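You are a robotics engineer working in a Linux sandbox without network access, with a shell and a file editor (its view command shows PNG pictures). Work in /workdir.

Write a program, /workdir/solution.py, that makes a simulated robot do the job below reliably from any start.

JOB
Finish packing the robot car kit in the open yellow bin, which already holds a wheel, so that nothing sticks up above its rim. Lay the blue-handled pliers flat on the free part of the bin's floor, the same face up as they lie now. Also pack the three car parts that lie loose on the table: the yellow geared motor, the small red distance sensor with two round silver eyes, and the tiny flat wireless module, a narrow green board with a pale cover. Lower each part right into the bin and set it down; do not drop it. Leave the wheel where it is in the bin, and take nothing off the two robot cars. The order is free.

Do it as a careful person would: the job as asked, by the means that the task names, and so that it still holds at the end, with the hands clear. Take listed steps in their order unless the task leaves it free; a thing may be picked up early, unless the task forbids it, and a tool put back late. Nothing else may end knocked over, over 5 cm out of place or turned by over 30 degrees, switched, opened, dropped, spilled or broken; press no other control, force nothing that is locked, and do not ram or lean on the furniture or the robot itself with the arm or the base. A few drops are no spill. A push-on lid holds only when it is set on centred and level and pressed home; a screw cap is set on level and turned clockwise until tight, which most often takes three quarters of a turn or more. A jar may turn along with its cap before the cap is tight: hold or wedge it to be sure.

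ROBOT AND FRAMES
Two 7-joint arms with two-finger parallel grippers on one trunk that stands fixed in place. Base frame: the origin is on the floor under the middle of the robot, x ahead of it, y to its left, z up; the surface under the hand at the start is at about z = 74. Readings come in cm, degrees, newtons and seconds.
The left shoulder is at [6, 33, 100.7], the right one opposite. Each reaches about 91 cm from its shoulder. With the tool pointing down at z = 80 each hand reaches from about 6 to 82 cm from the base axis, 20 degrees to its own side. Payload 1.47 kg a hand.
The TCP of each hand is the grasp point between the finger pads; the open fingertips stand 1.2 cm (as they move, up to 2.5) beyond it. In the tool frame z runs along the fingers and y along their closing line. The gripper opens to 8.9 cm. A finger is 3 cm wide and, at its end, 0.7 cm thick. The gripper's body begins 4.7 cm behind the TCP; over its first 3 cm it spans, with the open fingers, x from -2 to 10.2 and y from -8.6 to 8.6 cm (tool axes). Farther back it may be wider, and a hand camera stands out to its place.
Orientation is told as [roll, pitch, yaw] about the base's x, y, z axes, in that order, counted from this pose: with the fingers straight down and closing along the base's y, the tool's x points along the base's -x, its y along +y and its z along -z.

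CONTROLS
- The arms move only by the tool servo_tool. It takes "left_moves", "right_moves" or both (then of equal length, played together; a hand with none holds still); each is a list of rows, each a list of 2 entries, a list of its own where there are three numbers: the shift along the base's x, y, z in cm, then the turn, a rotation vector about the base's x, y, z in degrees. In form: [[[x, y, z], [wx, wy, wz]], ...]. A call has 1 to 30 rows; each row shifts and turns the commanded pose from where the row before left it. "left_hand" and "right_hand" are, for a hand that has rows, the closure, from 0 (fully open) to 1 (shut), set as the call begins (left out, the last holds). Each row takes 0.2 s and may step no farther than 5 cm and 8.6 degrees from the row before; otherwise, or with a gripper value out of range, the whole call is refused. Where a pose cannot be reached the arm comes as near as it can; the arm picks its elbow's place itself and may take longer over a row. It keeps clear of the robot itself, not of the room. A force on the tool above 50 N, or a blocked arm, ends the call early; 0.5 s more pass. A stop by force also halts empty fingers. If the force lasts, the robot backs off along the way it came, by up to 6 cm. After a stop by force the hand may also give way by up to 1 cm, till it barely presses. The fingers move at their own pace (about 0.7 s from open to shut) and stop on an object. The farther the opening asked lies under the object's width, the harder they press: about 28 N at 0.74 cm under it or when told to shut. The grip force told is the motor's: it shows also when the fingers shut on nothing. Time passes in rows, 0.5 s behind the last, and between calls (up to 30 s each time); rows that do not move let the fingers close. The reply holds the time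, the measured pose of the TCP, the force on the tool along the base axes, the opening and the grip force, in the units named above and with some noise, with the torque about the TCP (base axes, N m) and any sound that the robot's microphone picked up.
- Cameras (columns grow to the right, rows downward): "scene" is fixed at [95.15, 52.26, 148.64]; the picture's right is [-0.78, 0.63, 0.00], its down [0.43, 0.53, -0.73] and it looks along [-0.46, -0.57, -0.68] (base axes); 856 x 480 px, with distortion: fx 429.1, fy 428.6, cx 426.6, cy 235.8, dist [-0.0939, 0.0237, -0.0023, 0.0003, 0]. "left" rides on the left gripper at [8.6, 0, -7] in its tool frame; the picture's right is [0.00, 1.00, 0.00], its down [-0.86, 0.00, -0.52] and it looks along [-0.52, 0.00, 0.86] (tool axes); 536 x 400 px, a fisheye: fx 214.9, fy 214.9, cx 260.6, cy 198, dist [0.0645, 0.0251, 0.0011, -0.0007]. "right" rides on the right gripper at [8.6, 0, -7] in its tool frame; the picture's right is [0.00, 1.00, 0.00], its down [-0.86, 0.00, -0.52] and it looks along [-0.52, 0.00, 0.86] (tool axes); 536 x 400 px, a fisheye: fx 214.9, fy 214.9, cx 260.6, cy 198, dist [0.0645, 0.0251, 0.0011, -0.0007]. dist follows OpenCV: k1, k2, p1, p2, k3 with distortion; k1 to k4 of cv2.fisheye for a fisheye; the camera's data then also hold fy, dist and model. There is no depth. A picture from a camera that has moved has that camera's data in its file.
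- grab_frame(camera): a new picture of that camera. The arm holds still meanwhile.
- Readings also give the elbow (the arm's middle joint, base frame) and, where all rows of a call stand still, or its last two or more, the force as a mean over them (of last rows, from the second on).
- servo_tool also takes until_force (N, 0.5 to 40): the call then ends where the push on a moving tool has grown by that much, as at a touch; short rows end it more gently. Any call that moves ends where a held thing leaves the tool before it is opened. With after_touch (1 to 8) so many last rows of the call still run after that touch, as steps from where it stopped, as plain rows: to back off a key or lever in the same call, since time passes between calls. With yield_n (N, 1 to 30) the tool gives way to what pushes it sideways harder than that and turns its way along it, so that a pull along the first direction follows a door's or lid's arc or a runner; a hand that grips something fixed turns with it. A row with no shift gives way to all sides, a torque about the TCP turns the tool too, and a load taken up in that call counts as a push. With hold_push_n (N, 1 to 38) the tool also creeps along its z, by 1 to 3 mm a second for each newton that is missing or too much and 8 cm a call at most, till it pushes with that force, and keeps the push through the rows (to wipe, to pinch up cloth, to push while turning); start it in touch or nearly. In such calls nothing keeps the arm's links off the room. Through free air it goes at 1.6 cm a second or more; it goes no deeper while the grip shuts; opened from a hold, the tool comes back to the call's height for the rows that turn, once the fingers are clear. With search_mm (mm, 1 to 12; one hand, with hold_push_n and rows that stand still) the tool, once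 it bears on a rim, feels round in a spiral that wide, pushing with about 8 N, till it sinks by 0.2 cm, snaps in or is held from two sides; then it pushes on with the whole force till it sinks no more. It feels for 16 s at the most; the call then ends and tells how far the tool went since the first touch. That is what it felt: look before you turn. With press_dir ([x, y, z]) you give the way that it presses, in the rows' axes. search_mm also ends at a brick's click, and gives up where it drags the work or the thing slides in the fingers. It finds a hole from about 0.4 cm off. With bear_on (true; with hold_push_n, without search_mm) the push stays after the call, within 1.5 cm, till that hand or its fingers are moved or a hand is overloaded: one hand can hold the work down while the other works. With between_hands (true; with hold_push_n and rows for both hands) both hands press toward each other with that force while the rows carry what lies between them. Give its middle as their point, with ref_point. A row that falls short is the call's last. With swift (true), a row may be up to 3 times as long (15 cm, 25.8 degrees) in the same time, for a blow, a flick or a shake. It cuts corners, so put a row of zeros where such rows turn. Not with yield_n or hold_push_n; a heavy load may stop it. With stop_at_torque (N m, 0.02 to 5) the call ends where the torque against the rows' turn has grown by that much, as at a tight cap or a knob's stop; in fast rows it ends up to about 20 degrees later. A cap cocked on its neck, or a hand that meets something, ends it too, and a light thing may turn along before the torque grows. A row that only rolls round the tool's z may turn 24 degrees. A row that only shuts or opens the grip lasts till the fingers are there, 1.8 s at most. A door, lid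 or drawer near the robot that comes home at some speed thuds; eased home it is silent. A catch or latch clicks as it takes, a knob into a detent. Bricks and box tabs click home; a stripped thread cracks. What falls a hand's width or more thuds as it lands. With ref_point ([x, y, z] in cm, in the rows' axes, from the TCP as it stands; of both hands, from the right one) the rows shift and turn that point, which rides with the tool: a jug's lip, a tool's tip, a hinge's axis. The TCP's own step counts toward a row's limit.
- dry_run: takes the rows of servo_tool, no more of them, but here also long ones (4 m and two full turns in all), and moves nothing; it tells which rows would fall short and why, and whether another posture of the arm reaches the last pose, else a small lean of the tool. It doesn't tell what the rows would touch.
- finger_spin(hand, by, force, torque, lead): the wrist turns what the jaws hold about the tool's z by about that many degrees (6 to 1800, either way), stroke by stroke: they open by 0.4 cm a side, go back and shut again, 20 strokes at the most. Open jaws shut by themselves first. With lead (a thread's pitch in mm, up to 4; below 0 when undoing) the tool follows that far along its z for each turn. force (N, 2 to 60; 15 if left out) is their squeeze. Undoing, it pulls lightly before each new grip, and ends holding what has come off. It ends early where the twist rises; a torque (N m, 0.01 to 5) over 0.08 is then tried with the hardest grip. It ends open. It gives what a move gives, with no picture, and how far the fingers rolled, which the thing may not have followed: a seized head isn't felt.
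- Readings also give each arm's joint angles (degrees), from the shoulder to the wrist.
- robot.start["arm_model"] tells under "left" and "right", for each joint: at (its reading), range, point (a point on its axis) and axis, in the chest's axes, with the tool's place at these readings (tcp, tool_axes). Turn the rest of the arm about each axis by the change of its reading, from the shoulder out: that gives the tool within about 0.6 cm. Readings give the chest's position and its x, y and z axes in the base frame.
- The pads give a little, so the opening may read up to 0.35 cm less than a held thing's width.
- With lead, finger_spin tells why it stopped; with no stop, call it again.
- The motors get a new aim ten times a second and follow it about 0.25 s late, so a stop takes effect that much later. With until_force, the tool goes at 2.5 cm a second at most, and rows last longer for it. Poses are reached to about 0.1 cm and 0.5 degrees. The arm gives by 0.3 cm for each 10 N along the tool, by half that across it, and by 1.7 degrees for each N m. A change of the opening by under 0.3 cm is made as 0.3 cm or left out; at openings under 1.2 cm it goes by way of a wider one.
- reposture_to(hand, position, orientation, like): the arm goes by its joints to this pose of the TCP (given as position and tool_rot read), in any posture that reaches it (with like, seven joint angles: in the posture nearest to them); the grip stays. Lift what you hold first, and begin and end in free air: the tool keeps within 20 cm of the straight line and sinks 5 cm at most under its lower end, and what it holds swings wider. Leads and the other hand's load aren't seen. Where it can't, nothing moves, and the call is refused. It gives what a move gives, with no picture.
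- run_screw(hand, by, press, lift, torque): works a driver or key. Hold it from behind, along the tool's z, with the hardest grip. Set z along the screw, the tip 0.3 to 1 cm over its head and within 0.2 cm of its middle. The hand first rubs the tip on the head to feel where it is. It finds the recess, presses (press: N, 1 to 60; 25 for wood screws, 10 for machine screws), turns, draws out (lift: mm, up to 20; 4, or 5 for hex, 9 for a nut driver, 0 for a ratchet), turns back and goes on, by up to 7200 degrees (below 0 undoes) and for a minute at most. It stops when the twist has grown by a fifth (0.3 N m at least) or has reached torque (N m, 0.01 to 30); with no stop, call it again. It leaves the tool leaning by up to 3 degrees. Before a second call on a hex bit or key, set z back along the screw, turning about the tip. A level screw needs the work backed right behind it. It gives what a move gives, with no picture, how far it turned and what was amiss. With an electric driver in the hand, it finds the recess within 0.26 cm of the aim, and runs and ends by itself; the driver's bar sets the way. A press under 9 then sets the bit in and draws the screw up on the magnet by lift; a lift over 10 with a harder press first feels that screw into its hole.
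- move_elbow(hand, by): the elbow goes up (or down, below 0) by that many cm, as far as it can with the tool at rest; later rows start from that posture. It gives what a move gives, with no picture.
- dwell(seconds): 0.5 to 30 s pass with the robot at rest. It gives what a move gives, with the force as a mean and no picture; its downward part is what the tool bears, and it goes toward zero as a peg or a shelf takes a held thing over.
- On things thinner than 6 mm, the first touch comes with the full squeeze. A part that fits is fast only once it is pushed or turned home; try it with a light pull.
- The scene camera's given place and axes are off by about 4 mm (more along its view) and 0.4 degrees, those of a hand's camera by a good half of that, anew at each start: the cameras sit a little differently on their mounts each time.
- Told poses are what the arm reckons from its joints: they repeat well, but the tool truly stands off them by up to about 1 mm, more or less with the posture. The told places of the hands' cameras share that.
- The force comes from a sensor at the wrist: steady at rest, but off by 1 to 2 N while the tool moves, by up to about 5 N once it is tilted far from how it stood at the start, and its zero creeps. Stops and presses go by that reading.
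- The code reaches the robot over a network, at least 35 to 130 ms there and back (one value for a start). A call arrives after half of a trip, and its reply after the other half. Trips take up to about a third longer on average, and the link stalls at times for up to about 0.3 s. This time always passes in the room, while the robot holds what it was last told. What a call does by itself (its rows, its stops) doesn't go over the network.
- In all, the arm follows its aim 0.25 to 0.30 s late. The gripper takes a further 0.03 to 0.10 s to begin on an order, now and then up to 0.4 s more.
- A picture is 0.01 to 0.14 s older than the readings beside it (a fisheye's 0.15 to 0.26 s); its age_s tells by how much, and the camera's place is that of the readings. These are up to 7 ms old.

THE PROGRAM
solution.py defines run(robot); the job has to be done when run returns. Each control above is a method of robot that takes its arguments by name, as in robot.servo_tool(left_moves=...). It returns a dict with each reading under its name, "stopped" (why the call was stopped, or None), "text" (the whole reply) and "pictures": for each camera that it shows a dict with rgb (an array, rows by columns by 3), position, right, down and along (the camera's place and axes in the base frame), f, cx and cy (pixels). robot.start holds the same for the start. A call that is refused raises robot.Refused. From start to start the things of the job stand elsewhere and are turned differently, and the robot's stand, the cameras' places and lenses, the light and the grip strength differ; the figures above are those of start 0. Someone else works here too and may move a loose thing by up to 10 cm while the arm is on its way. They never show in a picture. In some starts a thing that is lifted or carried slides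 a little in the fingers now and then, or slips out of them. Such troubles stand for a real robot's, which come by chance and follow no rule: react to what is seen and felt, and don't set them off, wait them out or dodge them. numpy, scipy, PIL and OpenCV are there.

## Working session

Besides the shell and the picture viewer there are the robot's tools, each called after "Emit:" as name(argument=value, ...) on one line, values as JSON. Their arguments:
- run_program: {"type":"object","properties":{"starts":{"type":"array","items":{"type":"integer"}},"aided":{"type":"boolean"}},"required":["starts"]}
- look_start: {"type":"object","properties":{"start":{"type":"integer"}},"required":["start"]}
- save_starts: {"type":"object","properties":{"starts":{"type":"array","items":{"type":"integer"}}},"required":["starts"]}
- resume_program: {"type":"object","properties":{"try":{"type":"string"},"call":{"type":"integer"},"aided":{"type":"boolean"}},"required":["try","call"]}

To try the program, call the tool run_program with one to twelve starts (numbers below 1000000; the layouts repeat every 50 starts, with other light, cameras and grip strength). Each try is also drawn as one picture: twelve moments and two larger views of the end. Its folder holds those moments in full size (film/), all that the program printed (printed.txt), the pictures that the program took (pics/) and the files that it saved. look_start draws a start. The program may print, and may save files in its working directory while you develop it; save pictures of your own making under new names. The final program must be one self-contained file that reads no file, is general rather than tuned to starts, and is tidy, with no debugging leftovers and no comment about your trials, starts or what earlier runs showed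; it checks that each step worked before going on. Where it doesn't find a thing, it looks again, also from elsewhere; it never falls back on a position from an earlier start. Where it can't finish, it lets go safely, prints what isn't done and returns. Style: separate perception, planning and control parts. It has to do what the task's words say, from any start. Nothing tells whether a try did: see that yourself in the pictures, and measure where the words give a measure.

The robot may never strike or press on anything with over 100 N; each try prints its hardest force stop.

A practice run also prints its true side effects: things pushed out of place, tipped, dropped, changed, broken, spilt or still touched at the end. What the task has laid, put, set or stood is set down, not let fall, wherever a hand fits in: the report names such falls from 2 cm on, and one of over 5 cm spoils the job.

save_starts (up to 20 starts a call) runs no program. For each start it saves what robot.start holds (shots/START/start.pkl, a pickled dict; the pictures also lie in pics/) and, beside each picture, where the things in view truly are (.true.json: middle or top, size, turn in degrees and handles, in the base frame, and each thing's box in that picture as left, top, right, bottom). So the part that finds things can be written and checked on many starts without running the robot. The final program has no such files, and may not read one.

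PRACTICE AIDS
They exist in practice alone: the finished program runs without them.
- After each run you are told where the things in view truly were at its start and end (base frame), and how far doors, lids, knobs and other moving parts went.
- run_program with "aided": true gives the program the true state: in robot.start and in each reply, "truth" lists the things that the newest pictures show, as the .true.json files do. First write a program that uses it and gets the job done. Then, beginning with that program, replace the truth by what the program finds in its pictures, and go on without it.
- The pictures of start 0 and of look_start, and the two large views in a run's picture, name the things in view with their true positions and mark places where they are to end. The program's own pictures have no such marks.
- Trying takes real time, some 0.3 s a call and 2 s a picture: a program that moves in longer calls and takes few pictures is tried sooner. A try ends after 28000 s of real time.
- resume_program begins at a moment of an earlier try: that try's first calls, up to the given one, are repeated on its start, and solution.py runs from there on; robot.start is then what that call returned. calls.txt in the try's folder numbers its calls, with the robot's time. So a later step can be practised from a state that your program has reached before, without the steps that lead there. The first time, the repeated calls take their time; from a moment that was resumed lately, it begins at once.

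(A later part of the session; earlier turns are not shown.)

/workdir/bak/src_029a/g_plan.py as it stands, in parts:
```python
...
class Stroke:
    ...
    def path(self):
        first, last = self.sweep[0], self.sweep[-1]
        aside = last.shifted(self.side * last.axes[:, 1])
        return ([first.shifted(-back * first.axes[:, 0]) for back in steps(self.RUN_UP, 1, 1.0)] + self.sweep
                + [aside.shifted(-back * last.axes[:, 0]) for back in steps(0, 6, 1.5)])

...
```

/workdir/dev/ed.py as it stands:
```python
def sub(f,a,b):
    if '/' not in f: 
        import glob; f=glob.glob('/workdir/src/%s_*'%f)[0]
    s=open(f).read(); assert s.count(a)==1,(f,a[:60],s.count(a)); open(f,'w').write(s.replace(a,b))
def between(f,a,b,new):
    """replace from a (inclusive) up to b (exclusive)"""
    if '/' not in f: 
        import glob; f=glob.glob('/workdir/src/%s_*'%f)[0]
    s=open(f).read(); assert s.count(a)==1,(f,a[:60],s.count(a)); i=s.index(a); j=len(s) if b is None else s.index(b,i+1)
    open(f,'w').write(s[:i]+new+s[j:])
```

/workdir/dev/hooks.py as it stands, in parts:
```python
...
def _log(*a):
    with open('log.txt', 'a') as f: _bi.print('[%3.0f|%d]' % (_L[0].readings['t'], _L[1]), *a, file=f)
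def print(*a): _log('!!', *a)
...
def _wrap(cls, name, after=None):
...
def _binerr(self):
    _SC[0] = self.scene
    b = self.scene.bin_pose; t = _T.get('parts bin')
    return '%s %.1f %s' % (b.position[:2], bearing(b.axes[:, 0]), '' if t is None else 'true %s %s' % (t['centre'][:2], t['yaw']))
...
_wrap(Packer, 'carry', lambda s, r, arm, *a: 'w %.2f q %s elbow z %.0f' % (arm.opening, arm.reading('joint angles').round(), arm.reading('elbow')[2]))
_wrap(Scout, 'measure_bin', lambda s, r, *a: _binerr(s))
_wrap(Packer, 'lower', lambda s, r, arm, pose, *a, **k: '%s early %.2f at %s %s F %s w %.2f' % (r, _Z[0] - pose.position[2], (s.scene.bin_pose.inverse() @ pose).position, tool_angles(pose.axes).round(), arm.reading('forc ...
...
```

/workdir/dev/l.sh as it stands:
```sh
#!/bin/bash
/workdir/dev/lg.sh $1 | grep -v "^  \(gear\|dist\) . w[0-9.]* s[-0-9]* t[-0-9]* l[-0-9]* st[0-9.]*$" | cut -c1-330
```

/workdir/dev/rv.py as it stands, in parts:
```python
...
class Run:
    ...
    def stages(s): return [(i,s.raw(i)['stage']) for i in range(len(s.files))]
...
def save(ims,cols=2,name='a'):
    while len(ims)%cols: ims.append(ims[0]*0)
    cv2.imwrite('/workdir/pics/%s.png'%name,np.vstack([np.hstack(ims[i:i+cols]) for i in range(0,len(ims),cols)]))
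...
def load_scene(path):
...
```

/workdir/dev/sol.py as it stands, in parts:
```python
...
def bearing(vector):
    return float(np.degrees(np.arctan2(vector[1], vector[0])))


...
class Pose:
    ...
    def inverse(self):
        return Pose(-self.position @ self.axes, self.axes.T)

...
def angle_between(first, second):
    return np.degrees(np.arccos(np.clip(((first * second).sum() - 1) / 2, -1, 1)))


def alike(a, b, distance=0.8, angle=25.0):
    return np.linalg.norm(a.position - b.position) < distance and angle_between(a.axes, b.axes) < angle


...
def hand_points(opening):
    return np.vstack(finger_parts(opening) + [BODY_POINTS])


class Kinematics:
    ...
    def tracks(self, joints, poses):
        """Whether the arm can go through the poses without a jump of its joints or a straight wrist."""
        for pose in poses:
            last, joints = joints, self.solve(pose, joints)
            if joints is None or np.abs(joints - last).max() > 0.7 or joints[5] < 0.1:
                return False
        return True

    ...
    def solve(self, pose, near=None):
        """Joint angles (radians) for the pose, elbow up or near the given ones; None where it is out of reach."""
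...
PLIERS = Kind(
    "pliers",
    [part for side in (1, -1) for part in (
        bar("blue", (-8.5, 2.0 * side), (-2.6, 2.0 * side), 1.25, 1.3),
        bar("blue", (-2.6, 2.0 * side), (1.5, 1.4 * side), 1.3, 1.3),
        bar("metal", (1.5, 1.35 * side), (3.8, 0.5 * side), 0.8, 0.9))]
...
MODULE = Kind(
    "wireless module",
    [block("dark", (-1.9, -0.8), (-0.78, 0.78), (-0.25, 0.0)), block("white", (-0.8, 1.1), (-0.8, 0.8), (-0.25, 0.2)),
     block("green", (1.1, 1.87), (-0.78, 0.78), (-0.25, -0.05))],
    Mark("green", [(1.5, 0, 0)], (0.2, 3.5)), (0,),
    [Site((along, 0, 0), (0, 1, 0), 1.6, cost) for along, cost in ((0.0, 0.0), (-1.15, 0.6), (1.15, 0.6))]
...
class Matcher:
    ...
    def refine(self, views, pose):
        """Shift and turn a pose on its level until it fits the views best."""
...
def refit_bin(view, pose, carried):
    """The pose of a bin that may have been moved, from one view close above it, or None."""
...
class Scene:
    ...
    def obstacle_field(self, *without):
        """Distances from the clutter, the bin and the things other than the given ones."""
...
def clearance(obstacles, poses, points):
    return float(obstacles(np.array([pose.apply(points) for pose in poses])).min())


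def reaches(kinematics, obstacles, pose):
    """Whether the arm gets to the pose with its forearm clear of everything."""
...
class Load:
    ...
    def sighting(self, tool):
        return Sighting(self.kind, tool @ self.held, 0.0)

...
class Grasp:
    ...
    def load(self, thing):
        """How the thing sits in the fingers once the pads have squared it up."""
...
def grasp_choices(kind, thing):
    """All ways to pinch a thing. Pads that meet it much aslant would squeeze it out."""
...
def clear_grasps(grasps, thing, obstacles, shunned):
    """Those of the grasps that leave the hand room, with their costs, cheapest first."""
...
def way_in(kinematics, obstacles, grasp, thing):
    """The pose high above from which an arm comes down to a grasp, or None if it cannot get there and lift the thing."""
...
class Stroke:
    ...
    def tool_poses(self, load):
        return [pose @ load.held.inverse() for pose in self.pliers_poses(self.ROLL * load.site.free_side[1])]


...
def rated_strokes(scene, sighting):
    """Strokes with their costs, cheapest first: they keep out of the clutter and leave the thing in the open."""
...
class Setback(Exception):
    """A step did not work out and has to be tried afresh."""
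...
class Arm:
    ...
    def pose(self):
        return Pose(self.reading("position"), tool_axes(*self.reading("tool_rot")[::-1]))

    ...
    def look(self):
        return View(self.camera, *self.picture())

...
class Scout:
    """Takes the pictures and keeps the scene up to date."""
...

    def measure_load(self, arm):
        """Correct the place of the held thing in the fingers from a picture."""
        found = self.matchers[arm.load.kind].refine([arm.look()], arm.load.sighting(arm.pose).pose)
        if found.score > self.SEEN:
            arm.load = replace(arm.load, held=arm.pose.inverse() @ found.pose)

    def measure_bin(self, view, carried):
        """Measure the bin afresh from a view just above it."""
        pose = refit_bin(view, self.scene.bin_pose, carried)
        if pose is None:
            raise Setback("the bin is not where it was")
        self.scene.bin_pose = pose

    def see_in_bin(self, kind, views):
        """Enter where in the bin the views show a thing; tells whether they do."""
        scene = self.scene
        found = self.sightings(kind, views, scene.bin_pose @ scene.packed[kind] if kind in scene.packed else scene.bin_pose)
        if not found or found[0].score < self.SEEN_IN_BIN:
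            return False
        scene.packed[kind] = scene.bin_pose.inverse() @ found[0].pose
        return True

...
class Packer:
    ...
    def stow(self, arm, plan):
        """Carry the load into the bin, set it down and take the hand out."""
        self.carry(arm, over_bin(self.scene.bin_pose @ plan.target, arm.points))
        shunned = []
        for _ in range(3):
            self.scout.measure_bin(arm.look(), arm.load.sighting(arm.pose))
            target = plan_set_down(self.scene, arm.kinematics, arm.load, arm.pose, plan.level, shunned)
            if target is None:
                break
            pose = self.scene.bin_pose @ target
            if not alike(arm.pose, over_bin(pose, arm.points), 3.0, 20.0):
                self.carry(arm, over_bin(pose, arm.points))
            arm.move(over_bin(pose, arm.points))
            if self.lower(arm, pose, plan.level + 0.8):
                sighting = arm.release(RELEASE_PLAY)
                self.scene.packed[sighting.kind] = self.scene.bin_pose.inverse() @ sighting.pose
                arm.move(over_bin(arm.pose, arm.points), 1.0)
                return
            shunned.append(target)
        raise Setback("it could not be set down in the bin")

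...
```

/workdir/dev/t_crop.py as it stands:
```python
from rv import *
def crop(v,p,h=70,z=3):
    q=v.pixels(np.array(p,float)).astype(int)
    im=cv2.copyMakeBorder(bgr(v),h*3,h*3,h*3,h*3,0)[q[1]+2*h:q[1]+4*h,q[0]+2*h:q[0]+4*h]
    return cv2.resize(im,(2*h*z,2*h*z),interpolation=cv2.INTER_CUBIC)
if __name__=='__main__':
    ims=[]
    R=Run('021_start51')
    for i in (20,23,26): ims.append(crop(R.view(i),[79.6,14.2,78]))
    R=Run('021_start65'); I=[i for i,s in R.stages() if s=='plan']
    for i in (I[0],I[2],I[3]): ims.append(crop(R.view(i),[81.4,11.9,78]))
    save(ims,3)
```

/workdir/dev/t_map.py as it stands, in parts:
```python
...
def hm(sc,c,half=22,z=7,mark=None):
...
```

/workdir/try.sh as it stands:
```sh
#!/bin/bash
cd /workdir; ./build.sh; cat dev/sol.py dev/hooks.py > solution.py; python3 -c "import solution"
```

```bash
cd /workdir && cat > /tmp/e.py <<'E'
import sys; sys.path.insert(0,'/workdir/dev')
from ed import *
between('h','    def measure_load(','    def see_in_bin(','''    def measure_load(self, arm):
        """Correct the place of the held thing in the fingers from a picture over the table."""
        found = self.matchers[arm.load.kind].refine([arm.look()], arm.load.sighting(arm.pose).pose)
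        if found.score > self.SEEN:
            arm.load = replace(arm.load, held=arm.pose.inverse() @ found.pose)

    def measure_over_bin(self, arm):
        """Measure the bin afresh from just above it, and the held thing too if it has clearly slid."""
        view, carried = arm.look(), arm.load.sighting(arm.pose)
        bin_pose = refit_bin(view, self.scene.bin_pose, carried)
        if bin_pose is None:
            raise Setback("the bin is not where it was")
        self.scene.bin_pose = bin_pose
        found = self.bin_matchers[carried.kind].refine([view], carried.pose)
        if found.score > 0.65 and not alike(found.pose, carried.pose, 0.9, 25.0):
            arm.load = replace(arm.load, held=arm.pose.inverse() @ found.pose)

''')
sub('h','self.scout.measure_bin(arm.look(), arm.load.sighting(arm.pose))','self.scout.measure_over_bin(arm)')
sub('/workdir/dev/hooks.py',"_wrap(Scout, 'measure_bin', lambda s, r, *a: _binerr(s))","""_mob = Scout.measure_over_bin
def _mob2(s, arm):
    h = arm.load.held; _mob(s, arm); _log('measure_bin', _binerr(s))
    if arm.load.held is not h: _log('!! load corrected by', arm.load.held.position - h.position, angle_between(arm.load.held.axes, h.axes))
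Scout.measure_over_bin = _mob2""")
E
python /tmp/e.py && ./try.sh && cp -r src bak/src_035 && cat dev/lg.sh
```

```text
#!/bin/bash
# short digest of runs: lg.sh 016
for d in /workdir/runs/$1*; do echo "== $(basename $d) $(tail -1 $d/log.txt | cut -d']' -f1)]"; 
python3 - $d/log.txt <<'PY'
import sys,re
out=[]
for l in open(sys.argv[1]):
    m=re.match(r'\[ *(\d+)\|(\d+)\] +(.*)',l)
    if not m: continue
    n,t=m.group(2),m.group(3)
    if t.startswith('plan'):
        g=re.search(r'plan (\w+) (\w)\w+ site \[.* (\S+) *\] flip \S+ skew (\S+) tilt (\S+) lean (\S+) play \S+ strain (\S+) cost \S+ lvl (\S+) -> (.*)',t)
        out.append('\n  %s %s w%s s%s t%s l%s st%s%s%s'%(g[1][:4],g[2],g[3],g[4],g[5],g[6],g[7],'' if g[8]=='0.4' else ' L'+g[8],(' FETCH' if 'FETCH' in g[9] else '')+(g[9][g[9].index(' SLIDE'):] if 'SLIDE' in g[9] else '')))
    elif t.startswith('close_in'): out.append(' c'+t.split()[1]+':'+t.split()[2])
    elif t.startswith('lower'): out.append(' low%s%s'%('' if 'True' in t else '-FAIL',t.split()[3]))
    elif t.startswith('held'):
        e=re.search(r'err \[(.*?)\] (\S+) tilt (\S+)/(\S+)',t)
        if e:
            v=[float(x) for x in e[1].split()]
            if max(map(abs,v))>.45 or abs(float(e[2]))>8: out.append(' HELD(%s)'%t[5:])
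    elif t.startswith('setback'): out.append(' <%s @%s>'%(t[8:],n))
    elif t.startswith('STOP'): out.append(' STOP@%s(%s)'%(n,t[5:110]))
    elif t.startswith('search'): out.append(' '+t)
    elif t.startswith('confirm'): out.append(' ok:'+t.split()[2])
    elif t.startswith('!!') and ':' not in t: out.append(' '+t)
print(''.join(out)[1:])
PY
done
```

Emit:
run_program(starts=[28,29,30,31,32,33])

```text
start 28: the program ran to its end; ended at 363 s after 156 calls; force stops 0; side effects: none; picture: runs/035_start28/film.png
truly, at the start (base frame, cm): pliers middle [50.8, 11.9, 74.8], turned -20.0 degrees; parts bin top [31.0, 15.0, 74.4], turned 0.0 degrees; wireless module middle [81.0, 13.6, 74.3], turned -91.0 degrees; parts bin middle [31.0, 15.0, 80.2], turned 0.0 degrees; geared motor middle [28.2, -22.1, 75.1], turned 11.0 degrees; distance sensor middle [64.0, 11.7, 74.9], turned 145.0 degrees; empty tape core middle [48.5, -10.5, 74.9], turned -90.0 degrees; tester plunger middle [52.5, -17.3, 75.9], slid to -0.0 (shut 0.0, open 0.8); insulating tape middle [54.0, -4.0, 74.9], turned -90.0 degrees; battery tester middle [52.5, -21.5, 75.3], turned -90.0 degrees; rechargeable battery middle [50.5, -34.6, 75.1], turned 0.0 degrees; spare wheel middle [34.4, 20.5, 75.6], turned -90.0 degrees; rechargeable battery middle [51.1, -37.3, 75.1], turned 0.0 degrees
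truly, at the end (base frame, cm): pliers middle [27.3, 13.2, 75.2], turned -85.0 degrees; parts bin top [31.0, 15.0, 74.4], turned 0.0 degrees; wireless module middle [81.0, 13.6, 74.3], turned -91.0 degrees; parts bin middle [31.0, 15.0, 80.2], turned 0.0 degrees; geared motor middle [34.5, 14.5, 75.5], turned 138.0 degrees; distance sensor middle [34.6, 9.3, 75.3], turned -175.0 degrees; sponge middle [38.5, -59.0, 75.6]; cross screwdriver middle [47.5, 48.0, 75.5], turned -78.0 degrees; alkaline battery middle [50.5, -45.4, 75.1], turned 0.0 degrees; rechargeable battery middle [50.5, -40.0, 75.1], turned 0.0 degrees; alkaline battery middle [51.1, -42.7, 75.1], turned 0.0 degrees; blue battery tray middle [50.5, -40.0, 75.1], turned -90.0 degrees; rechargeable battery middle [51.1, -37.3, 75.1], turned 0.0 degrees; spare wheel middle [34.4, 20.6, 75.6], turned -90.0 degrees; rechargeable battery middle [50.5, -34.6, 75.1], turned 0.0 degrees; marker pen middle [48.0, 31.0, 74.9], turned -70.0 degrees
truly, parts that move: tester plunger slides from 0 (shut) to 8 (open) mm: -0 at the start, -0 to -0 on the way, -0 at the end; sprung charger contact slides from 0 (shut) to 3 (open) mm: -0 at the start, -0 to -0 on the way, -0 at the end; test wheel turns from 0 (shut) to 360 (open) degrees: -0 at the start, -0 to -0 on the way, -0 at the end; voltage dial turns from 0 (shut) to 270 (open) degrees: 0 at the start, 0 to 0 on the way, 0 at the end; supply switch turns from -12 (shut) to 12 (open) degrees: -12 at the start, -12 to -12 on the way, -12 at the end; station switch turns from -12 (shut) to 12 (open) degrees: -12 at the start, -12 to -12 on the way, -12 at the end; temperature dial turns from 0 (shut) to 270 (open) degrees: 0 at the start, 0 to 0 on the way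, 0 at the end; upload button slides from 0 (shut) to 1 (open) mm: -0 at the start, -0 to -0 on the way, -0 at the end

start 29: the program crashed; ended at 215 s after 98 calls; force stops 0; side effects: pliers is still touched; pliers doesn't lie flat; picture: runs/035_start29/film.png
truly, at the start (base frame, cm): pliers middle [60.0, 8.4, 74.8], turned 41.0 degrees; parts bin top [41.0, 15.0, 74.4], turned 0.0 degrees; wireless module middle [88.4, 6.0, 74.3], turned -72.0 degrees; parts bin middle [41.0, 15.0, 80.2], turned 0.0 degrees; geared motor middle [36.3, -10.0, 75.1], turned 5.0 degrees; distance sensor middle [71.5, -9.1, 74.9], turned -63.0 degrees; spare wheel middle [44.4, 20.5, 75.6], turned -90.0 degrees; marker pen middle [58.0, 31.0, 74.9], turned -70.0 degrees; cross screwdriver middle [57.5, 48.0, 75.5], turned -78.0 degrees; empty tape core middle [58.5, -10.5, 74.9], turned -90.0 degrees
truly, at the end (base frame, cm): pliers middle [79.0, 16.0, 77.3], turned -69.0 degrees; parts bin top [41.0, 15.0, 74.4], turned 0.0 degrees; wireless module middle [82.0, 2.0, 74.3], turned -58.0 degrees; parts bin middle [41.0, 15.0, 80.2], turned 0.0 degrees; geared motor middle [36.3, -10.0, 75.1], turned 5.0 degrees; distance sensor middle [71.5, -9.1, 74.9], turned -63.0 degrees; jumper wire middle [87.9, 17.3, 82.7]; jumper wire middle [88.9, 15.6, 80.9]; propped car motor driver middle [90.7, 18.5, 81.9], turned -85.0 degrees; jumper wire middle [91.1, 14.5, 80.1]; jumper wire middle [90.9, 20.7, 83.6]; battery middle [91.8, 17.4, 80.1], turned -92.0 degrees; battery middle [91.9, 18.9, 80.1], turned -92.0 degrees; jumper wire middle [91.1, 16.0, 84.3]; battery middle [91.9, 20.3, 80.1], turned -92.0 degrees; battery middle [92.0, 21.8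, 80.1], turned -92.0 degrees
truly, parts that move: tester plunger slides from 0 (shut) to 8 (open) mm: -0 at the start, -0 to -0 on the way, -0 at the end; test wheel turns from 0 (shut) to 360 (open) degrees: -0 at the start, -0 to -0 on the way, -0 at the end; voltage dial turns from 0 (shut) to 270 (open) degrees: 0 at the start, 0 to 0 on the way, 0 at the end; supply switch turns from -12 (shut) to 12 (open) degrees: -12 at the start, -12 to -12 on the way, -12 at the end; drive wheel turns from 0 (shut) to 360 (open) degrees: -0 at the start, -0 to -0 on the way, -0 at the end
Traceback (most recent call last):
  File "solution.py", line 2072, in run
    Packer(team, scout).pack_all()
    ~~~~~~~~~~~~~~~~~~~~~~~~~~~~^^
  File "solution.py", line 2064, in pack_all
    self.persist(self.pack, kind)
    ~~~~~~~~~~~~^^^^^^^^^^^^^^^^^
  File "solution.py", line 2052, in persist
    if step(kind):
       ~~~~^^^^^^
  File "solution.py", line 2044, in pack
    plan = self.make_room(kind)
  File "solution.py", line 2038, in make_room
    self.handle(pick, functools.partial(self.rake, stroke=stroke))
    ~~~~~~~~~~~^^^^^^^^^^^^^^^^^^^^^^^^^^^^^^^^^^^^^^^^^^^^^^^^^^^
  File "solution.py", line 2016, in handle
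    use(arm)
    ~~~^^^^^
  File "solution.py", line 2231, in _wrake
    _log('!! car moved', _W[0]()); arm.picture()
                         ~~~~~^^
  File "solution.py", line 2220, in __call__
    n, ok, _ = cv2.calcOpticalFlowPyrLK(s.g, g, c, None, winSize=(11, 11), maxLevel=2)
               ~~~~~~~~~~~~~~~~~~~~~~~~^^^^^^^^^^^^^^^^^^^^^^^^^^^^^^^^^^^^^^^^^^^^^^^
cv2.error: OpenCV(4.12.0) /io/opencv/modules/video/src/lkpyramid.cpp:1281: error: (-215:Assertion failed) (npoints = prevPtsMat.checkVector(2, CV_32F, true)) >= 0 in function 'calc'

start 30: the program ran to its end; ended at 379 s after 158 calls; force stops 0; side effects: none; picture: runs/035_start30/film.png
truly, at the start (base frame, cm): pliers middle [62.8, 5.3, 74.8], turned 12.0 degrees; parts bin top [36.0, 10.0, 74.4], turned 0.0 degrees; wireless module middle [78.9, -1.4, 74.3], turned -176.0 degrees; parts bin middle [36.0, 10.0, 80.2], turned 0.0 degrees; geared motor middle [41.0, -8.7, 75.1], turned 21.0 degrees; distance sensor middle [65.6, -4.8, 74.9], turned -75.0 degrees; spare wheel middle [39.4, 15.5, 75.6], turned -90.0 degrees; marker pen middle [53.0, 26.0, 74.9], turned -70.0 degrees; empty tape core middle [53.5, -15.5, 74.9], turned -90.0 degrees
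truly, at the end (base frame, cm): pliers middle [32.4, 8.4, 75.2], turned -85.0 degrees; parts bin top [36.0, 10.0, 74.4], turned 0.0 degrees; wireless module middle [36.6, 2.2, 74.7], turned 126.0 degrees; parts bin middle [36.0, 10.0, 80.2], turned 0.0 degrees; geared motor middle [39.3, 9.0, 75.5], turned -130.0 degrees; distance sensor middle [39.6, 3.5, 75.3], turned -9.0 degrees; kitchen scale tare button middle [32.4, 68.5, 75.9], slid to -0.0 (shut 0.0, open 0.2); sponge middle [43.5, -64.0, 75.6]; cross screwdriver middle [52.5, 43.0, 75.5], turned -78.0 degrees; rechargeable battery middle [55.5, -45.0, 75.1], turned 0.0 degrees; alkaline battery middle [55.5, -50.4, 75.1], turned 0.0 degrees; rechargeable battery middle [55.5, -39.6, 75.1], turned 0.0 degrees; alkaline battery middle [56.1, -47.7, 75.1], turned 0.0 degrees; rechargeable battery middle [56.1, -42.3, 75.1], turned 0.0 degrees; blue battery tray middle [55.5, -45.0, 75.1], turned -90.0 degrees
truly, parts that move: kitchen scale tare button slides from 0 (shut) to 2 (open) mm: -0 at the start, -0 to -0 on the way, -0 at the end; tester plunger slides from 0 (shut) to 8 (open) mm: -0 at the start, -0 to -0 on the way, -0 at the end; test wheel turns from 0 (shut) to 360 (open) degrees: -0 at the start, -0 to -0 on the way, -0 at the end; voltage dial turns from 0 (shut) to 270 (open) degrees: 0 at the start, 0 to 0 on the way, 0 at the end; supply switch turns from -12 (shut) to 12 (open) degrees: -12 at the start, -12 to -12 on the way, -12 at the end; caster fork turns from 0 (shut) to 360 (open) degrees: 0 at the start, 0 to 0 on the way, 0 at the end; caster wheel turns from 0 (shut) to 360 (open) degrees: -0 at the start, -0 to -0 on the way, -0 at the end; drive wheel turns from 0 (shut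) to 360 (open) degrees: -0 at the start, -0 to -0 on the way, -0 at the end

start 31: the program ran to its end; ended at 331 s after 142 calls; force stops 0; side effects: none; picture: runs/035_start31/film.png
truly, at the start (base frame, cm): pliers middle [60.7, 3.1, 74.8], turned 36.0 degrees; parts bin top [41.0, 10.0, 74.4], turned 0.0 degrees; wireless module middle [78.6, 5.3, 74.3], turned 103.0 degrees; parts bin middle [41.0, 10.0, 80.2], turned 0.0 degrees; geared motor middle [41.4, -7.1, 75.1], turned 43.0 degrees; distance sensor middle [72.5, -25.8, 74.9], turned -40.0 degrees; spare wheel middle [44.4, 15.5, 75.6], turned -90.0 degrees; empty tape core middle [58.5, -15.5, 74.9], turned -90.0 degrees; tester plunger middle [62.5, -22.3, 75.9], slid to -0.0 (shut 0.0, open 0.8)
truly, at the end (base frame, cm): pliers middle [38.9, 8.3, 75.2], turned 85.0 degrees; parts bin top [41.0, 10.0, 74.4], turned 0.0 degrees; wireless module middle [44.0, 2.7, 74.7], turned 110.0 degrees; parts bin middle [41.0, 10.0, 80.2], turned 0.0 degrees; geared motor middle [44.5, 9.6, 75.5], turned 88.0 degrees; distance sensor middle [43.5, 5.7, 75.3], turned -15.0 degrees; sponge middle [48.5, -64.0, 75.6]
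truly, parts that move: tester plunger slides from 0 (shut) to 8 (open) mm: -0 at the start, -0 to -0 on the way, -0 at the end; kitchen scale tare button slides from 0 (shut) to 2 (open) mm: -0 at the start, -0 to -0 on the way, -0 at the end; test wheel turns from 0 (shut) to 360 (open) degrees: -0 at the start, -0 to -0 on the way, -0 at the end; voltage dial turns from 0 (shut) to 270 (open) degrees: 0 at the start, 0 to 0 on the way, 0 at the end; supply switch turns from -12 (shut) to 12 (open) degrees: -12 at the start, -12 to -12 on the way, -12 at the end; drive wheel turns from 0 (shut) to 360 (open) degrees: -0 at the start, -0 to -0 on the way, -0 at the end

start 32: the program ran to its end; ended at 332 s after 142 calls; force stops 0; side effects: none; picture: runs/035_start32/film.png
truly, at the start (base frame, cm): pliers middle [64.9, 11.0, 74.8], turned 4.0 degrees; parts bin top [46.0, 10.0, 74.4], turned 0.0 degrees; wireless module middle [76.6, 30.9, 74.3], turned 22.0 degrees; parts bin middle [46.0, 10.0, 80.2], turned 0.0 degrees; geared motor middle [49.7, -27.6, 75.1], turned -7.0 degrees; distance sensor middle [79.3, 5.3, 74.9], turned 178.0 degrees; spare wheel middle [49.4, 15.5, 75.6], turned -90.0 degrees; marker pen middle [63.0, 26.0, 74.9], turned -70.0 degrees; empty tape core middle [63.5, -15.5, 74.9], turned -90.0 degrees
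truly, at the end (base frame, cm): pliers middle [42.5, 8.2, 75.2], turned -83.0 degrees; parts bin top [46.0, 10.0, 74.4], turned 0.0 degrees; wireless module middle [49.7, 2.0, 74.7], turned 72.0 degrees; parts bin middle [46.0, 10.0, 80.2], turned 0.0 degrees; geared motor middle [49.4, 8.8, 75.5], turned 137.0 degrees; distance sensor middle [48.0, 2.8, 75.5], turned 116.0 degrees; kitchen scale tare button middle [42.4, 68.5, 75.9], slid to -0.0 (shut 0.0, open 0.2)
truly, parts that move: kitchen scale tare button slides from 0 (shut) to 2 (open) mm: -0 at the start, -0 to -0 on the way, -0 at the end; tester plunger slides from 0 (shut) to 8 (open) mm: -0 at the start, -0 to -0 on the way, -0 at the end; test wheel turns from 0 (shut) to 360 (open) degrees: -0 at the start, -0 to -0 on the way, -0 at the end; voltage dial turns from 0 (shut) to 270 (open) degrees: 0 at the start, 0 to 0 on the way, 0 at the end; supply switch turns from -12 (shut) to 12 (open) degrees: -12 at the start, -12 to -12 on the way, -12 at the end; upload button slides from 0 (shut) to 1 (open) mm: -0 at the start, -0 to -0 on the way, -0 at the end; drive wheel turns from 0 (shut) to 360 (open) degrees: -0 at the start, -0 to -0 on the way, -0 at the end

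start 33: the program ran to its end; ended at 534 s after 233 calls; force stops 0; side effects: none; picture: runs/035_start33/film.png
truly, at the start (base frame, cm): pliers middle [65.1, 5.3, 74.8], turned -122.0 degrees; parts bin top [46.0, 10.0, 74.4], turned 0.0 degrees; wireless module middle [85.2, 18.2, 74.3], turned 26.0 degrees; parts bin middle [46.0, 10.0, 80.2], turned 0.0 degrees; geared motor middle [39.1, -6.0, 75.1], turned 74.0 degrees; distance sensor middle [74.7, -24.7, 74.9], turned -93.0 degrees; spare wheel middle [49.4, 15.5, 75.6], turned -90.0 degrees
truly, at the end (base frame, cm): pliers middle [42.4, 8.3, 75.2], turned -84.0 degrees; parts bin top [46.0, 10.0, 74.4], turned 0.0 degrees; wireless module middle [47.5, 1.9, 74.7], turned -94.0 degrees; parts bin middle [46.0, 10.0, 80.2], turned 0.0 degrees; geared motor middle [49.0, 9.1, 75.5], turned -139.0 degrees; distance sensor middle [46.1, 3.8, 75.2], turned -94.0 degrees; kitchen scale tare button middle [42.4, 68.5, 75.9], slid to -0.0 (shut 0.0, open 0.2)
truly, parts that move: kitchen scale tare button slides from 0 (shut) to 2 (open) mm: -0 at the start, -0 to -0 on the way, -0 at the end; tester plunger slides from 0 (shut) to 8 (open) mm: -0 at the start, -0 to -0 on the way, -0 at the end; test wheel turns from 0 (shut) to 360 (open) degrees: -0 at the start, -0 to -0 on the way, -0 at the end; voltage dial turns from 0 (shut) to 270 (open) degrees: 0 at the start, 0 to 0 on the way, 0 at the end; supply switch turns from -12 (shut) to 12 (open) degrees: -12 at the start, -12 to -12 on the way, -12 at the end; caster wheel turns from 0 (shut) to 360 (open) degrees: 2.8 at the start, 2.8 to 2.8 on the way, 2.8 at the end; drive wheel turns from 0 (shut) to 360 (open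) degrees: -0 at the start, -0 to -0 on the way, -0 at the end
```

```bash
cd /workdir; dev/l.sh 035; cut -c1-200 runs/035_start28/log.txt | head -12; ls runs/035_start28 | grep scene
```

```text
== 035_start28 [363|156]
  dist l w1.6 s0 t10 l0 st0.35 <there is no room for the hand at it in  @77>
  plie l w1.44 s0 t10 l0 st0.08 c#22:0.93 low-0.10 ok:True
  gear r w1.83 s0 t20 l20 st1.15 c#25:0.83 low-0.02 ok:True
  dist l w1.6 s0 t10 l0 st0.08 c#28:0.85 low-0.10 ok:True
== 035_start29 [190|90]
  dist r w1.6 s0 t0 l0 st0.00 c#21:0.93 !! RAKE tilt 22 course -30 side 1 len 9 swing 40 to [80.   2.2]
== 035_start30 [379|158]
  wire r w1.6 s0 t-30 l0 st1.73 c#18:0.76 low-0.11 ok:True
  plie r w1.44 s0 t10 l0 st0.08 c#21:0.91 low-0.08 ok:True
  gear r w1.83 s0 t20 l0 st0.56 c#24:0.86 low0.15 ok:True
  dist r w1.6 s0 t10 l0 st0.55 c#27:0.88 low-0.08 ok:True !! Everything is packed.
== 035_start31 [331|142]
  wire l w3.8 s0 t20 l0 st1.17 c#12:0.89 low-0.17 ok:True
  plie l w1.44 s0 t-10 l0 st0.08 c#15:0.91 low-0.19 ok:True
  gear l w1.83 s0 t0 l-10 st0.78 c#18:0.76 low-0.13 ok:True
  dist r w1.6 s0 t0 l10 st0.58 c#21:0.88 low-0.31 ok:True !! Everything is packed.
== 035_start32 [332|142]
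  wire l w1.6 s0 t-10 l0 st1.05 c#12:0.82 low-0.02 ok:True
  plie l w1.44 s0 t0 l0 st0.00 c#15:0.91 low-0.01 ok:True
  gear r w1.83 s0 t20 l0 st0.32 c#18:0.85 low-0.02 ok:True
  dist l w1.6 s0 t20 l0 st0.32 c#21:0.83 low-0.49 ok:True !! Everything is packed.
== 035_start33 [534|233]
  wire l w1.6 s0 t-30 l0 st1.40 c#30:0.77 low-0.30 ok:True
  plie l w1.44 s0 t10 l0 st0.08 c#33:0.93 low-0.10 ok:True
  gear l w1.83 s0 t30 l20 st2.10 c#42:0.81 low0.01 ok:True
  dist r w4.5 s0 t0 l0 st1.43 c#51:0.82 low-0.06 ok:True !! Everything is packed.
[ 41|38] survey [31.08 15.08] -0.1  wheel [3.5  5.75] wire 0.68 [81.11 13.77] | plie 0.91 [51.14 12.88] | gear 0.77 [ 28.06 -22.07] | dist 0.88 [64.05 11.65]
[ 41|38] plan geared right site [0.5  0.   1.83] flip -1 skew 0 tilt 10 lean 20 play 1.0 strain 0.90 cost 1.42 lvl 0.4 -> [ 2.25 -0.5 ] [180.  10.  -5.]
[ 41|38] plan distan left site [0.  0.  1.6] flip -1 skew 0 tilt 10 lean 0 play 1.0 strain 0.35 cost 0.94 lvl 0.4 -> [ 3.5 -4. ] [-170.   10.   10.]
[154|77]   setback there is no room for the hand at it in 
[154|77] !! wireless module: there is no room for the hand at it
[154|77] plan pliers left site [-2.    1.92  1.44] flip 1 skew 0 tilt 10 lean 0 play 0.6 strain 0.08 cost 1.36 lvl 0.4 -> [-0.75  1.  ] [90. 10. 10.]
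[182|83] close_in #22 0.93 
[194|89] pinch w 1.52 held [2.09 1.7  2.43]
[199|90] carry w 1.48 q [ 23. -28.   2. 152.  16.  62. -74.] elbow z 129
[200|92]   held #23 w 1.48 
[200|92] measure_bin [30.94 15.08] 0.2 
[213|96] lower True early -0.10 at [-0.75  0.75  3.38] [90. 10. 10.] F [ 0.6 -0.5 -1.3] w 1.48
scene077.gz
```

View /workdir/runs/035_start28/film.png

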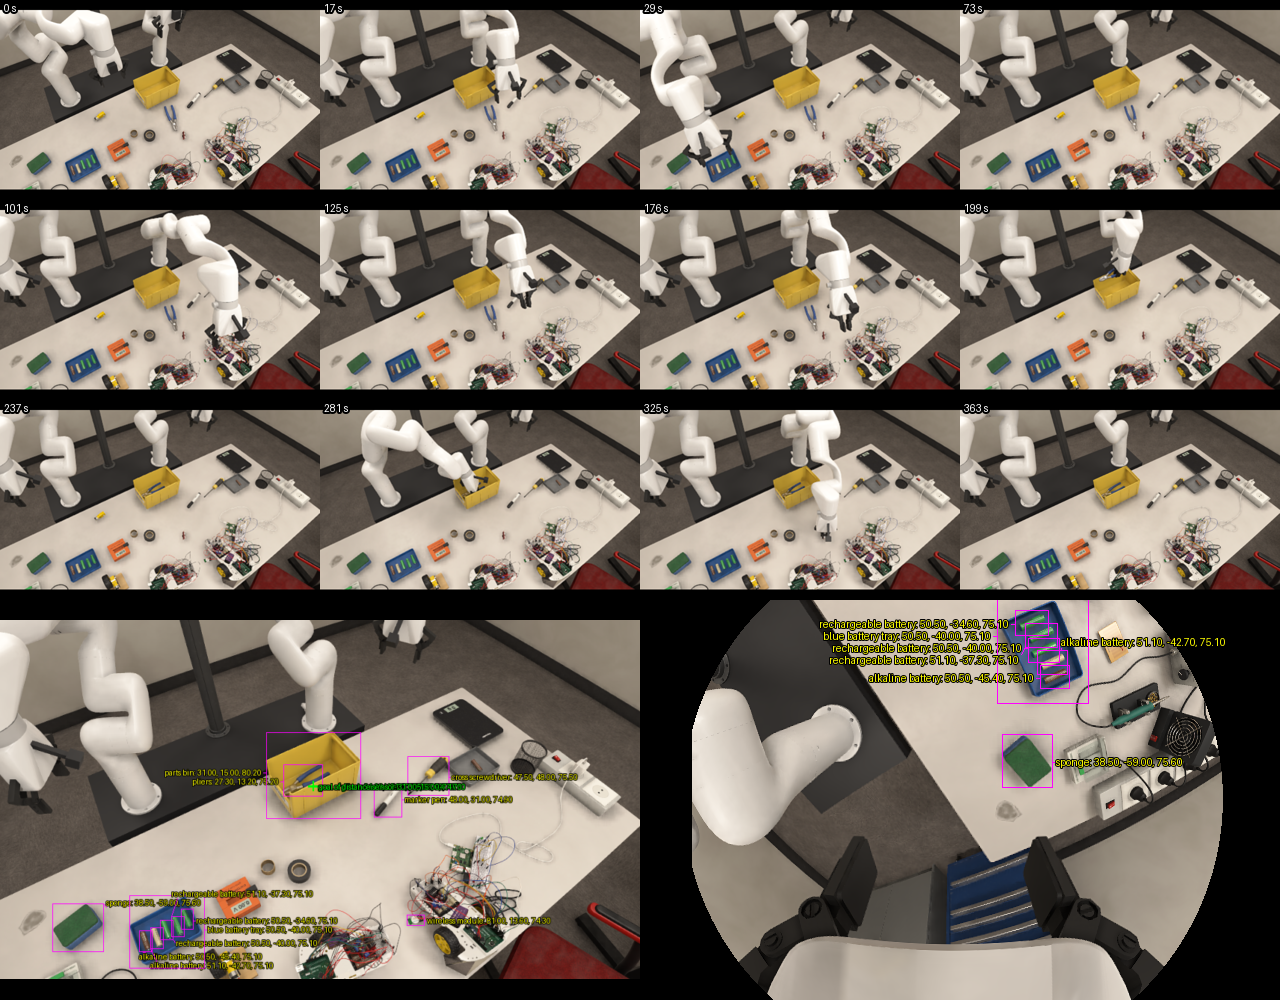

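```bash
cd /workdir/dev && cat t_map.py | head -40; cat t_rake.py | head -30; cat > t_28.py <<'E'
from rv import *
from t_crop import crop
R=Run('035_start28'); S=R.stages(); I=[i for i,s in S if s=='plan']; print(I)
ims=[crop(R.view(i),[81,13.7,75],70,3) for i in I[-6:]]
save(ims,3)
E
python t_28.py
```

```text
from rv import *
def hm(sc,c,half=22,z=7,mark=None):
    cl=sc.clutter; ob=cl.obstacles(sc.bin_pose)
    i0,j0=np.round((c[:2]-cl.LOW[:2])/cl.CELL).astype(int); n=int(half/cl.CELL)
    sub=np.pad(ob,((n,n),(n,n),(0,0)))[i0:i0+2*n,j0:j0+2*n]
    ims=[]
    for lo,hi in((0,2),(3,6),(7,11),(12,22)):
        k=sub[:,:,int(lo*2):int(hi*2)].mean(2)
        im=np.where(k>0,150-150*k,255).astype(np.uint8)[::-1,::-1]
        im=cv2.cvtColor(cv2.resize(im,(300,300),interpolation=cv2.INTER_NEAREST),cv2.COLOR_GRAY2BGR)
        s=300/(2*half)
        for kind,sg in sc.loose.items():
            for p in sg.pose.apply(kind.points(.4)):
                cv2.circle(im,(int(150-(p[1]-c[1])*s),int(150-(p[0]-c[0])*s)),0,(0,160,0),-1)
        cv2.circle(im,(150,150),2,(255,0,255),-1)
        if mark is not None:
            for p in mark:
                if lo<=p[2]-74<hi: cv2.circle(im,(int(150-(p[1]-c[1])*s),int(150-(p[0]-c[0])*s)),0,(0,0,255),-1)
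        cv2.putText(im,'z %d-%d'%(lo,hi),(3,14),0,.5,(255,0,0),1); cv2.rectangle(im,(0,0),(299,299),(255,0,0)); ims.append(im)
    return ims
if __name__=='__main__':
    ims=[]
    for f,c in(('017_start1/scene146.gz',[79.6,14.2]),('017_start15/scene123.gz',[81.4,11.9]),('017_start7/scene136.gz',[75.8,18.4])):
        ims+=hm(load_scene(f)[0],np.array(c))
    save(ims,4)
from rv import *
from t_map import hm
import os
K=load_scene('017_start1/scene146.gz')[1]; ims=[]
def get(n,last,poses=None):
    f='/tmp/sc_%s.pkl'%n
    if not os.path.exists(f):
        R=Run(n); last=last or [i for i,s in R.stages() if s=='close_in' and i>19][0]
        sc,R=rebuild(n,last,KINDS,poses); sc.clutter.cached=None
        pickle.dump((sc.bin_pose,sc.wheel,np.packbits(sc.clutter.solid),sc.clutter.table,{k.name:v.pose for k,v in sc.loose.items()}),open(f,'wb'))
    b,w,s,t,l=pickle.load(open(f,'rb')); sc=Scene(b,w); c=sc.clutter; c.solid=np.unpackbits(s)[:c.solid.size].reshape(c.solid.shape).astype(bool); c.table=t
    sc.loose={KN[k]:Sighting(KN[k],p,1) for k,p in l.items()}; return sc
CASES=(('024_start1',None,None),('024_start51',None,None),('024_start15',None,None),('024_start65',None,None),('030_start115',None,None),('029_start101',None,None),('020_start7',24,{MODULE:MODULE.resting(75.8,18.4,-4,0)}))
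if __name__=='__main__':
  for n,last,poses in CASES:
    sc=get(n,last,poses); m=sc.loose[MODULE]; t=time.time()
    RS=rated_strokes(sc,m); print(n,m.pose.position,len(RS),'%.1fs'%(time.time()-t),[(round(float(c),1),s.course,s.side,s.length,s.swing) for c,s in RS[:4]])
    t=time.time(); r=plan_rake(sc,m,K,[]); mark=None
    if r[0]:
        p,s=r; g=p.grasp; ld=g.load(sc.loose[PLIERS].pose); ob=sc.obstacle_field(MODULE,PLIERS)
        print('   ',p.hand,g.site.point,g.flip,g.tilt,'tipdir %.1f'%ld.held.axes[0,0],'|',s.course,s.side,s.length,s.swing,s.run_up,s.run_out,'intr %.0f'%intrusion(ob,s.pliers_poses(),PLIERS.points()),'end',s.track[-1].position,'room %.1f'%headroom(ob)(s.track[-1].position),'hand %.1f'%clearance(ob,s.tool_poses(ld),hand_points(1.4)),'%.1fs'%(time.time()-t))
        T=s.tool_poses(ld); mark=np.vstack([T[k].apply(ld.points) for k in (0,s.run_up,s.run_up+s.length)])
        sc.loose[MODULE]=Sighting(MODULE,s.track[-1],1); pp=plan_pick(sc,sc.loose[MODULE],K,'left',[]); print('    then',pp and (round(pp.strain,1),pp.grasp.tilt,pp.target is None))
    ims+=hm(sc,m.pose.position-[8,4,0],20,mark=mark)[:1]
  save(ims,4)
[12, 13, 14, 15, 16, 17, 18, 19, 20, 21]
```

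View /workdir/pics/a.png

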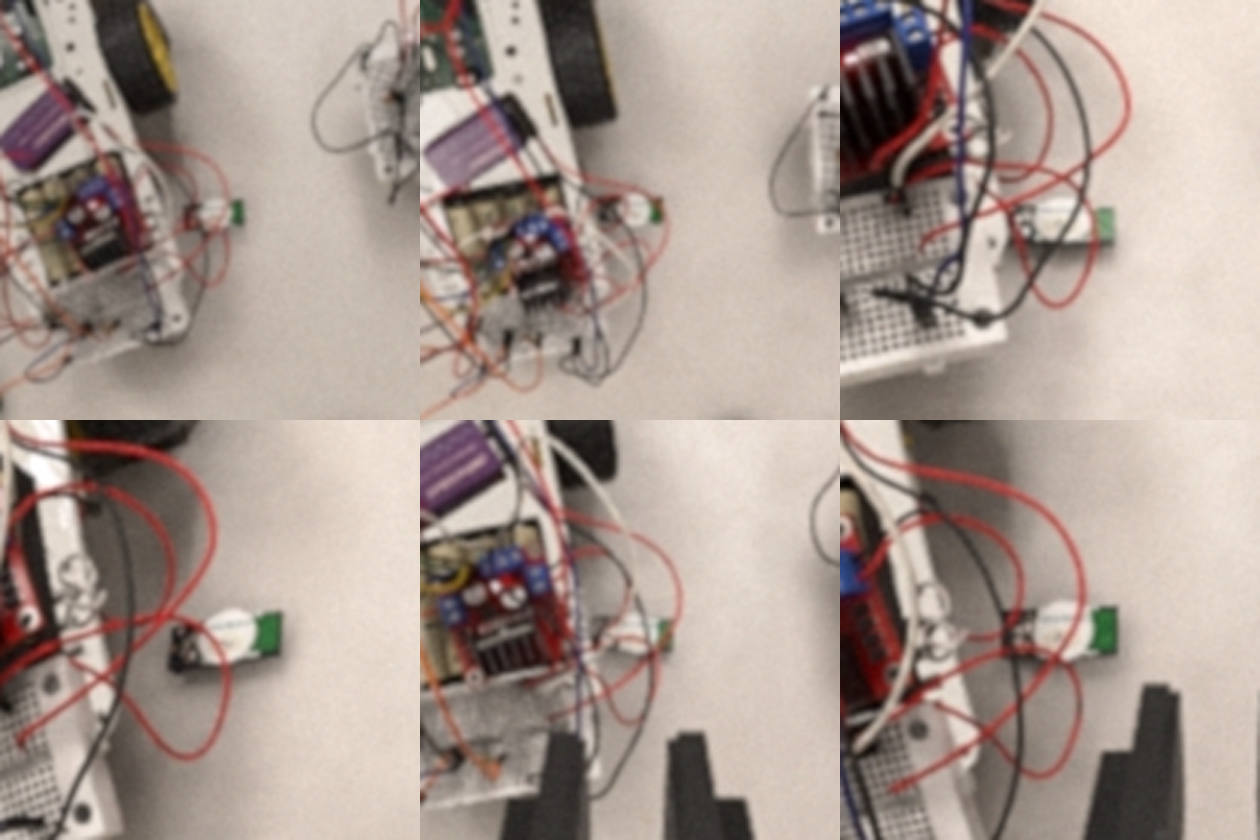

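```bash
cd /workdir/dev && cat > t_28.py <<'E'
from rv import *
from t_map import hm
import collections
sc,K,tools,joints,loads=load_scene('035_start28/scene077.gz')
m=sc.loose[MODULE]; print(m.pose.position,bearing(m.pose.axes[:,0]))
t=time.time(); RS=rated_strokes(sc,m); print(len(RS),time.time()-t,[(round(float(c),1),s.course,s.side,s.length,s.swing,s.run_up,s.run_out) for c,s in RS[:12]])
pliers=sc.loose[PLIERS].pose
around,ob=sc.obstacle_field(PLIERS),sc.obstacle_field(MODULE,PLIERS)
grasps=[g for g in grasp_choices(PLIERS,pliers) if g.site.point[0]<-3 and not g.lean]
picks=[(c,h,g) for c,g in clear_grasps(grasps,pliers,around,[]) for h,k in K.items() if way_in(k,around,g,pliers) is not None]
print([(h[0],g.site.point[1],g.flip,g.tilt) for c,h,g in picks])
C=collections.Counter()
for c,s in RS:
    best=-9
    for _,h,g in picks:
        ld=g.load(pliers); T=s.tool_poses(ld); room=clearance(ob,T,hand_points(1.4)); best=max(best,room)
        if room<=.7: C['room']+=1
        elif not all(reaches(K[h],ob,x) for x in T[::4]): C['reach']+=1
        elif not K[h].tracks(K[h].solve(T[0]),T): C['track']+=1
        else: C['up']+=1
print(C)
save(hm(sc,m.pose.position-[8,4,0],22),4)
E
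python t_28.py
```

```text
[81.11 13.77 74.25] -106.89387721414093
22 1.5173523426055908 [(19.2, 40, -1, 15, 40, 15, 6), (19.3, 30, -1, 15, 60, 9, 6), (19.5, 60, 1, 6, 20, 9, 9), (20.1, 40, 1, 6, 0, 10, 8), (20.2, 40, -1, 12, 40, 15, 7), (20.5, 50, 1, 6, 20, 8, 7), (21.2, 0, 1, 15, 60, 13, 6), (21.2, -10, 1, 15, 60, 14, 6), (21.4, 50, 1, 9, 20, 8, 14), (21.7, 20, -1, 12, 60, 6, 7), (21.8, -10, 1, 12, 60, 14, 14), (21.9, 20, -1, 15, 60, 6, 7)]
[('l', 1.92, 1, 0), ('r', 1.92, 1, 0), ('l', -1.92, 1, 0), ('r', -1.92, 1, 0), ('l', 1.92, 1, -10), ('r', 1.92, 1, -10), ('l', -1.92, 1, -10), ('r', -1.92, 1, -10), ('l', 1.92, 1, 10), ('r', 1.92, 1, 10), ('l', 1.92, 1, -20), ('r', 1.92, 1, -20), ('r', 1.92, -1, 20), ('l', -1.92, 1, -20), ('r', -1.92, 1, -20), ('r', 1.92, -1, 10), ('l', -1.92, -1, 20), ('r', -1.92, -1, 20), ('l', -1.92, 1, 10), ('r', -1.92, 1, 10), ('r', 1.92, -1, 30), ('l', -1.92, 1, -30), ('r', -1.92, 1, -30), ('r', -1.92, -1, 30), ('l', 1.92, 1, -30), ('r', 1.92, 1, -30), ('l', 1.92, 1, 20), ('r', 1.92, 1, 20)]
Counter({'room': 616})
```

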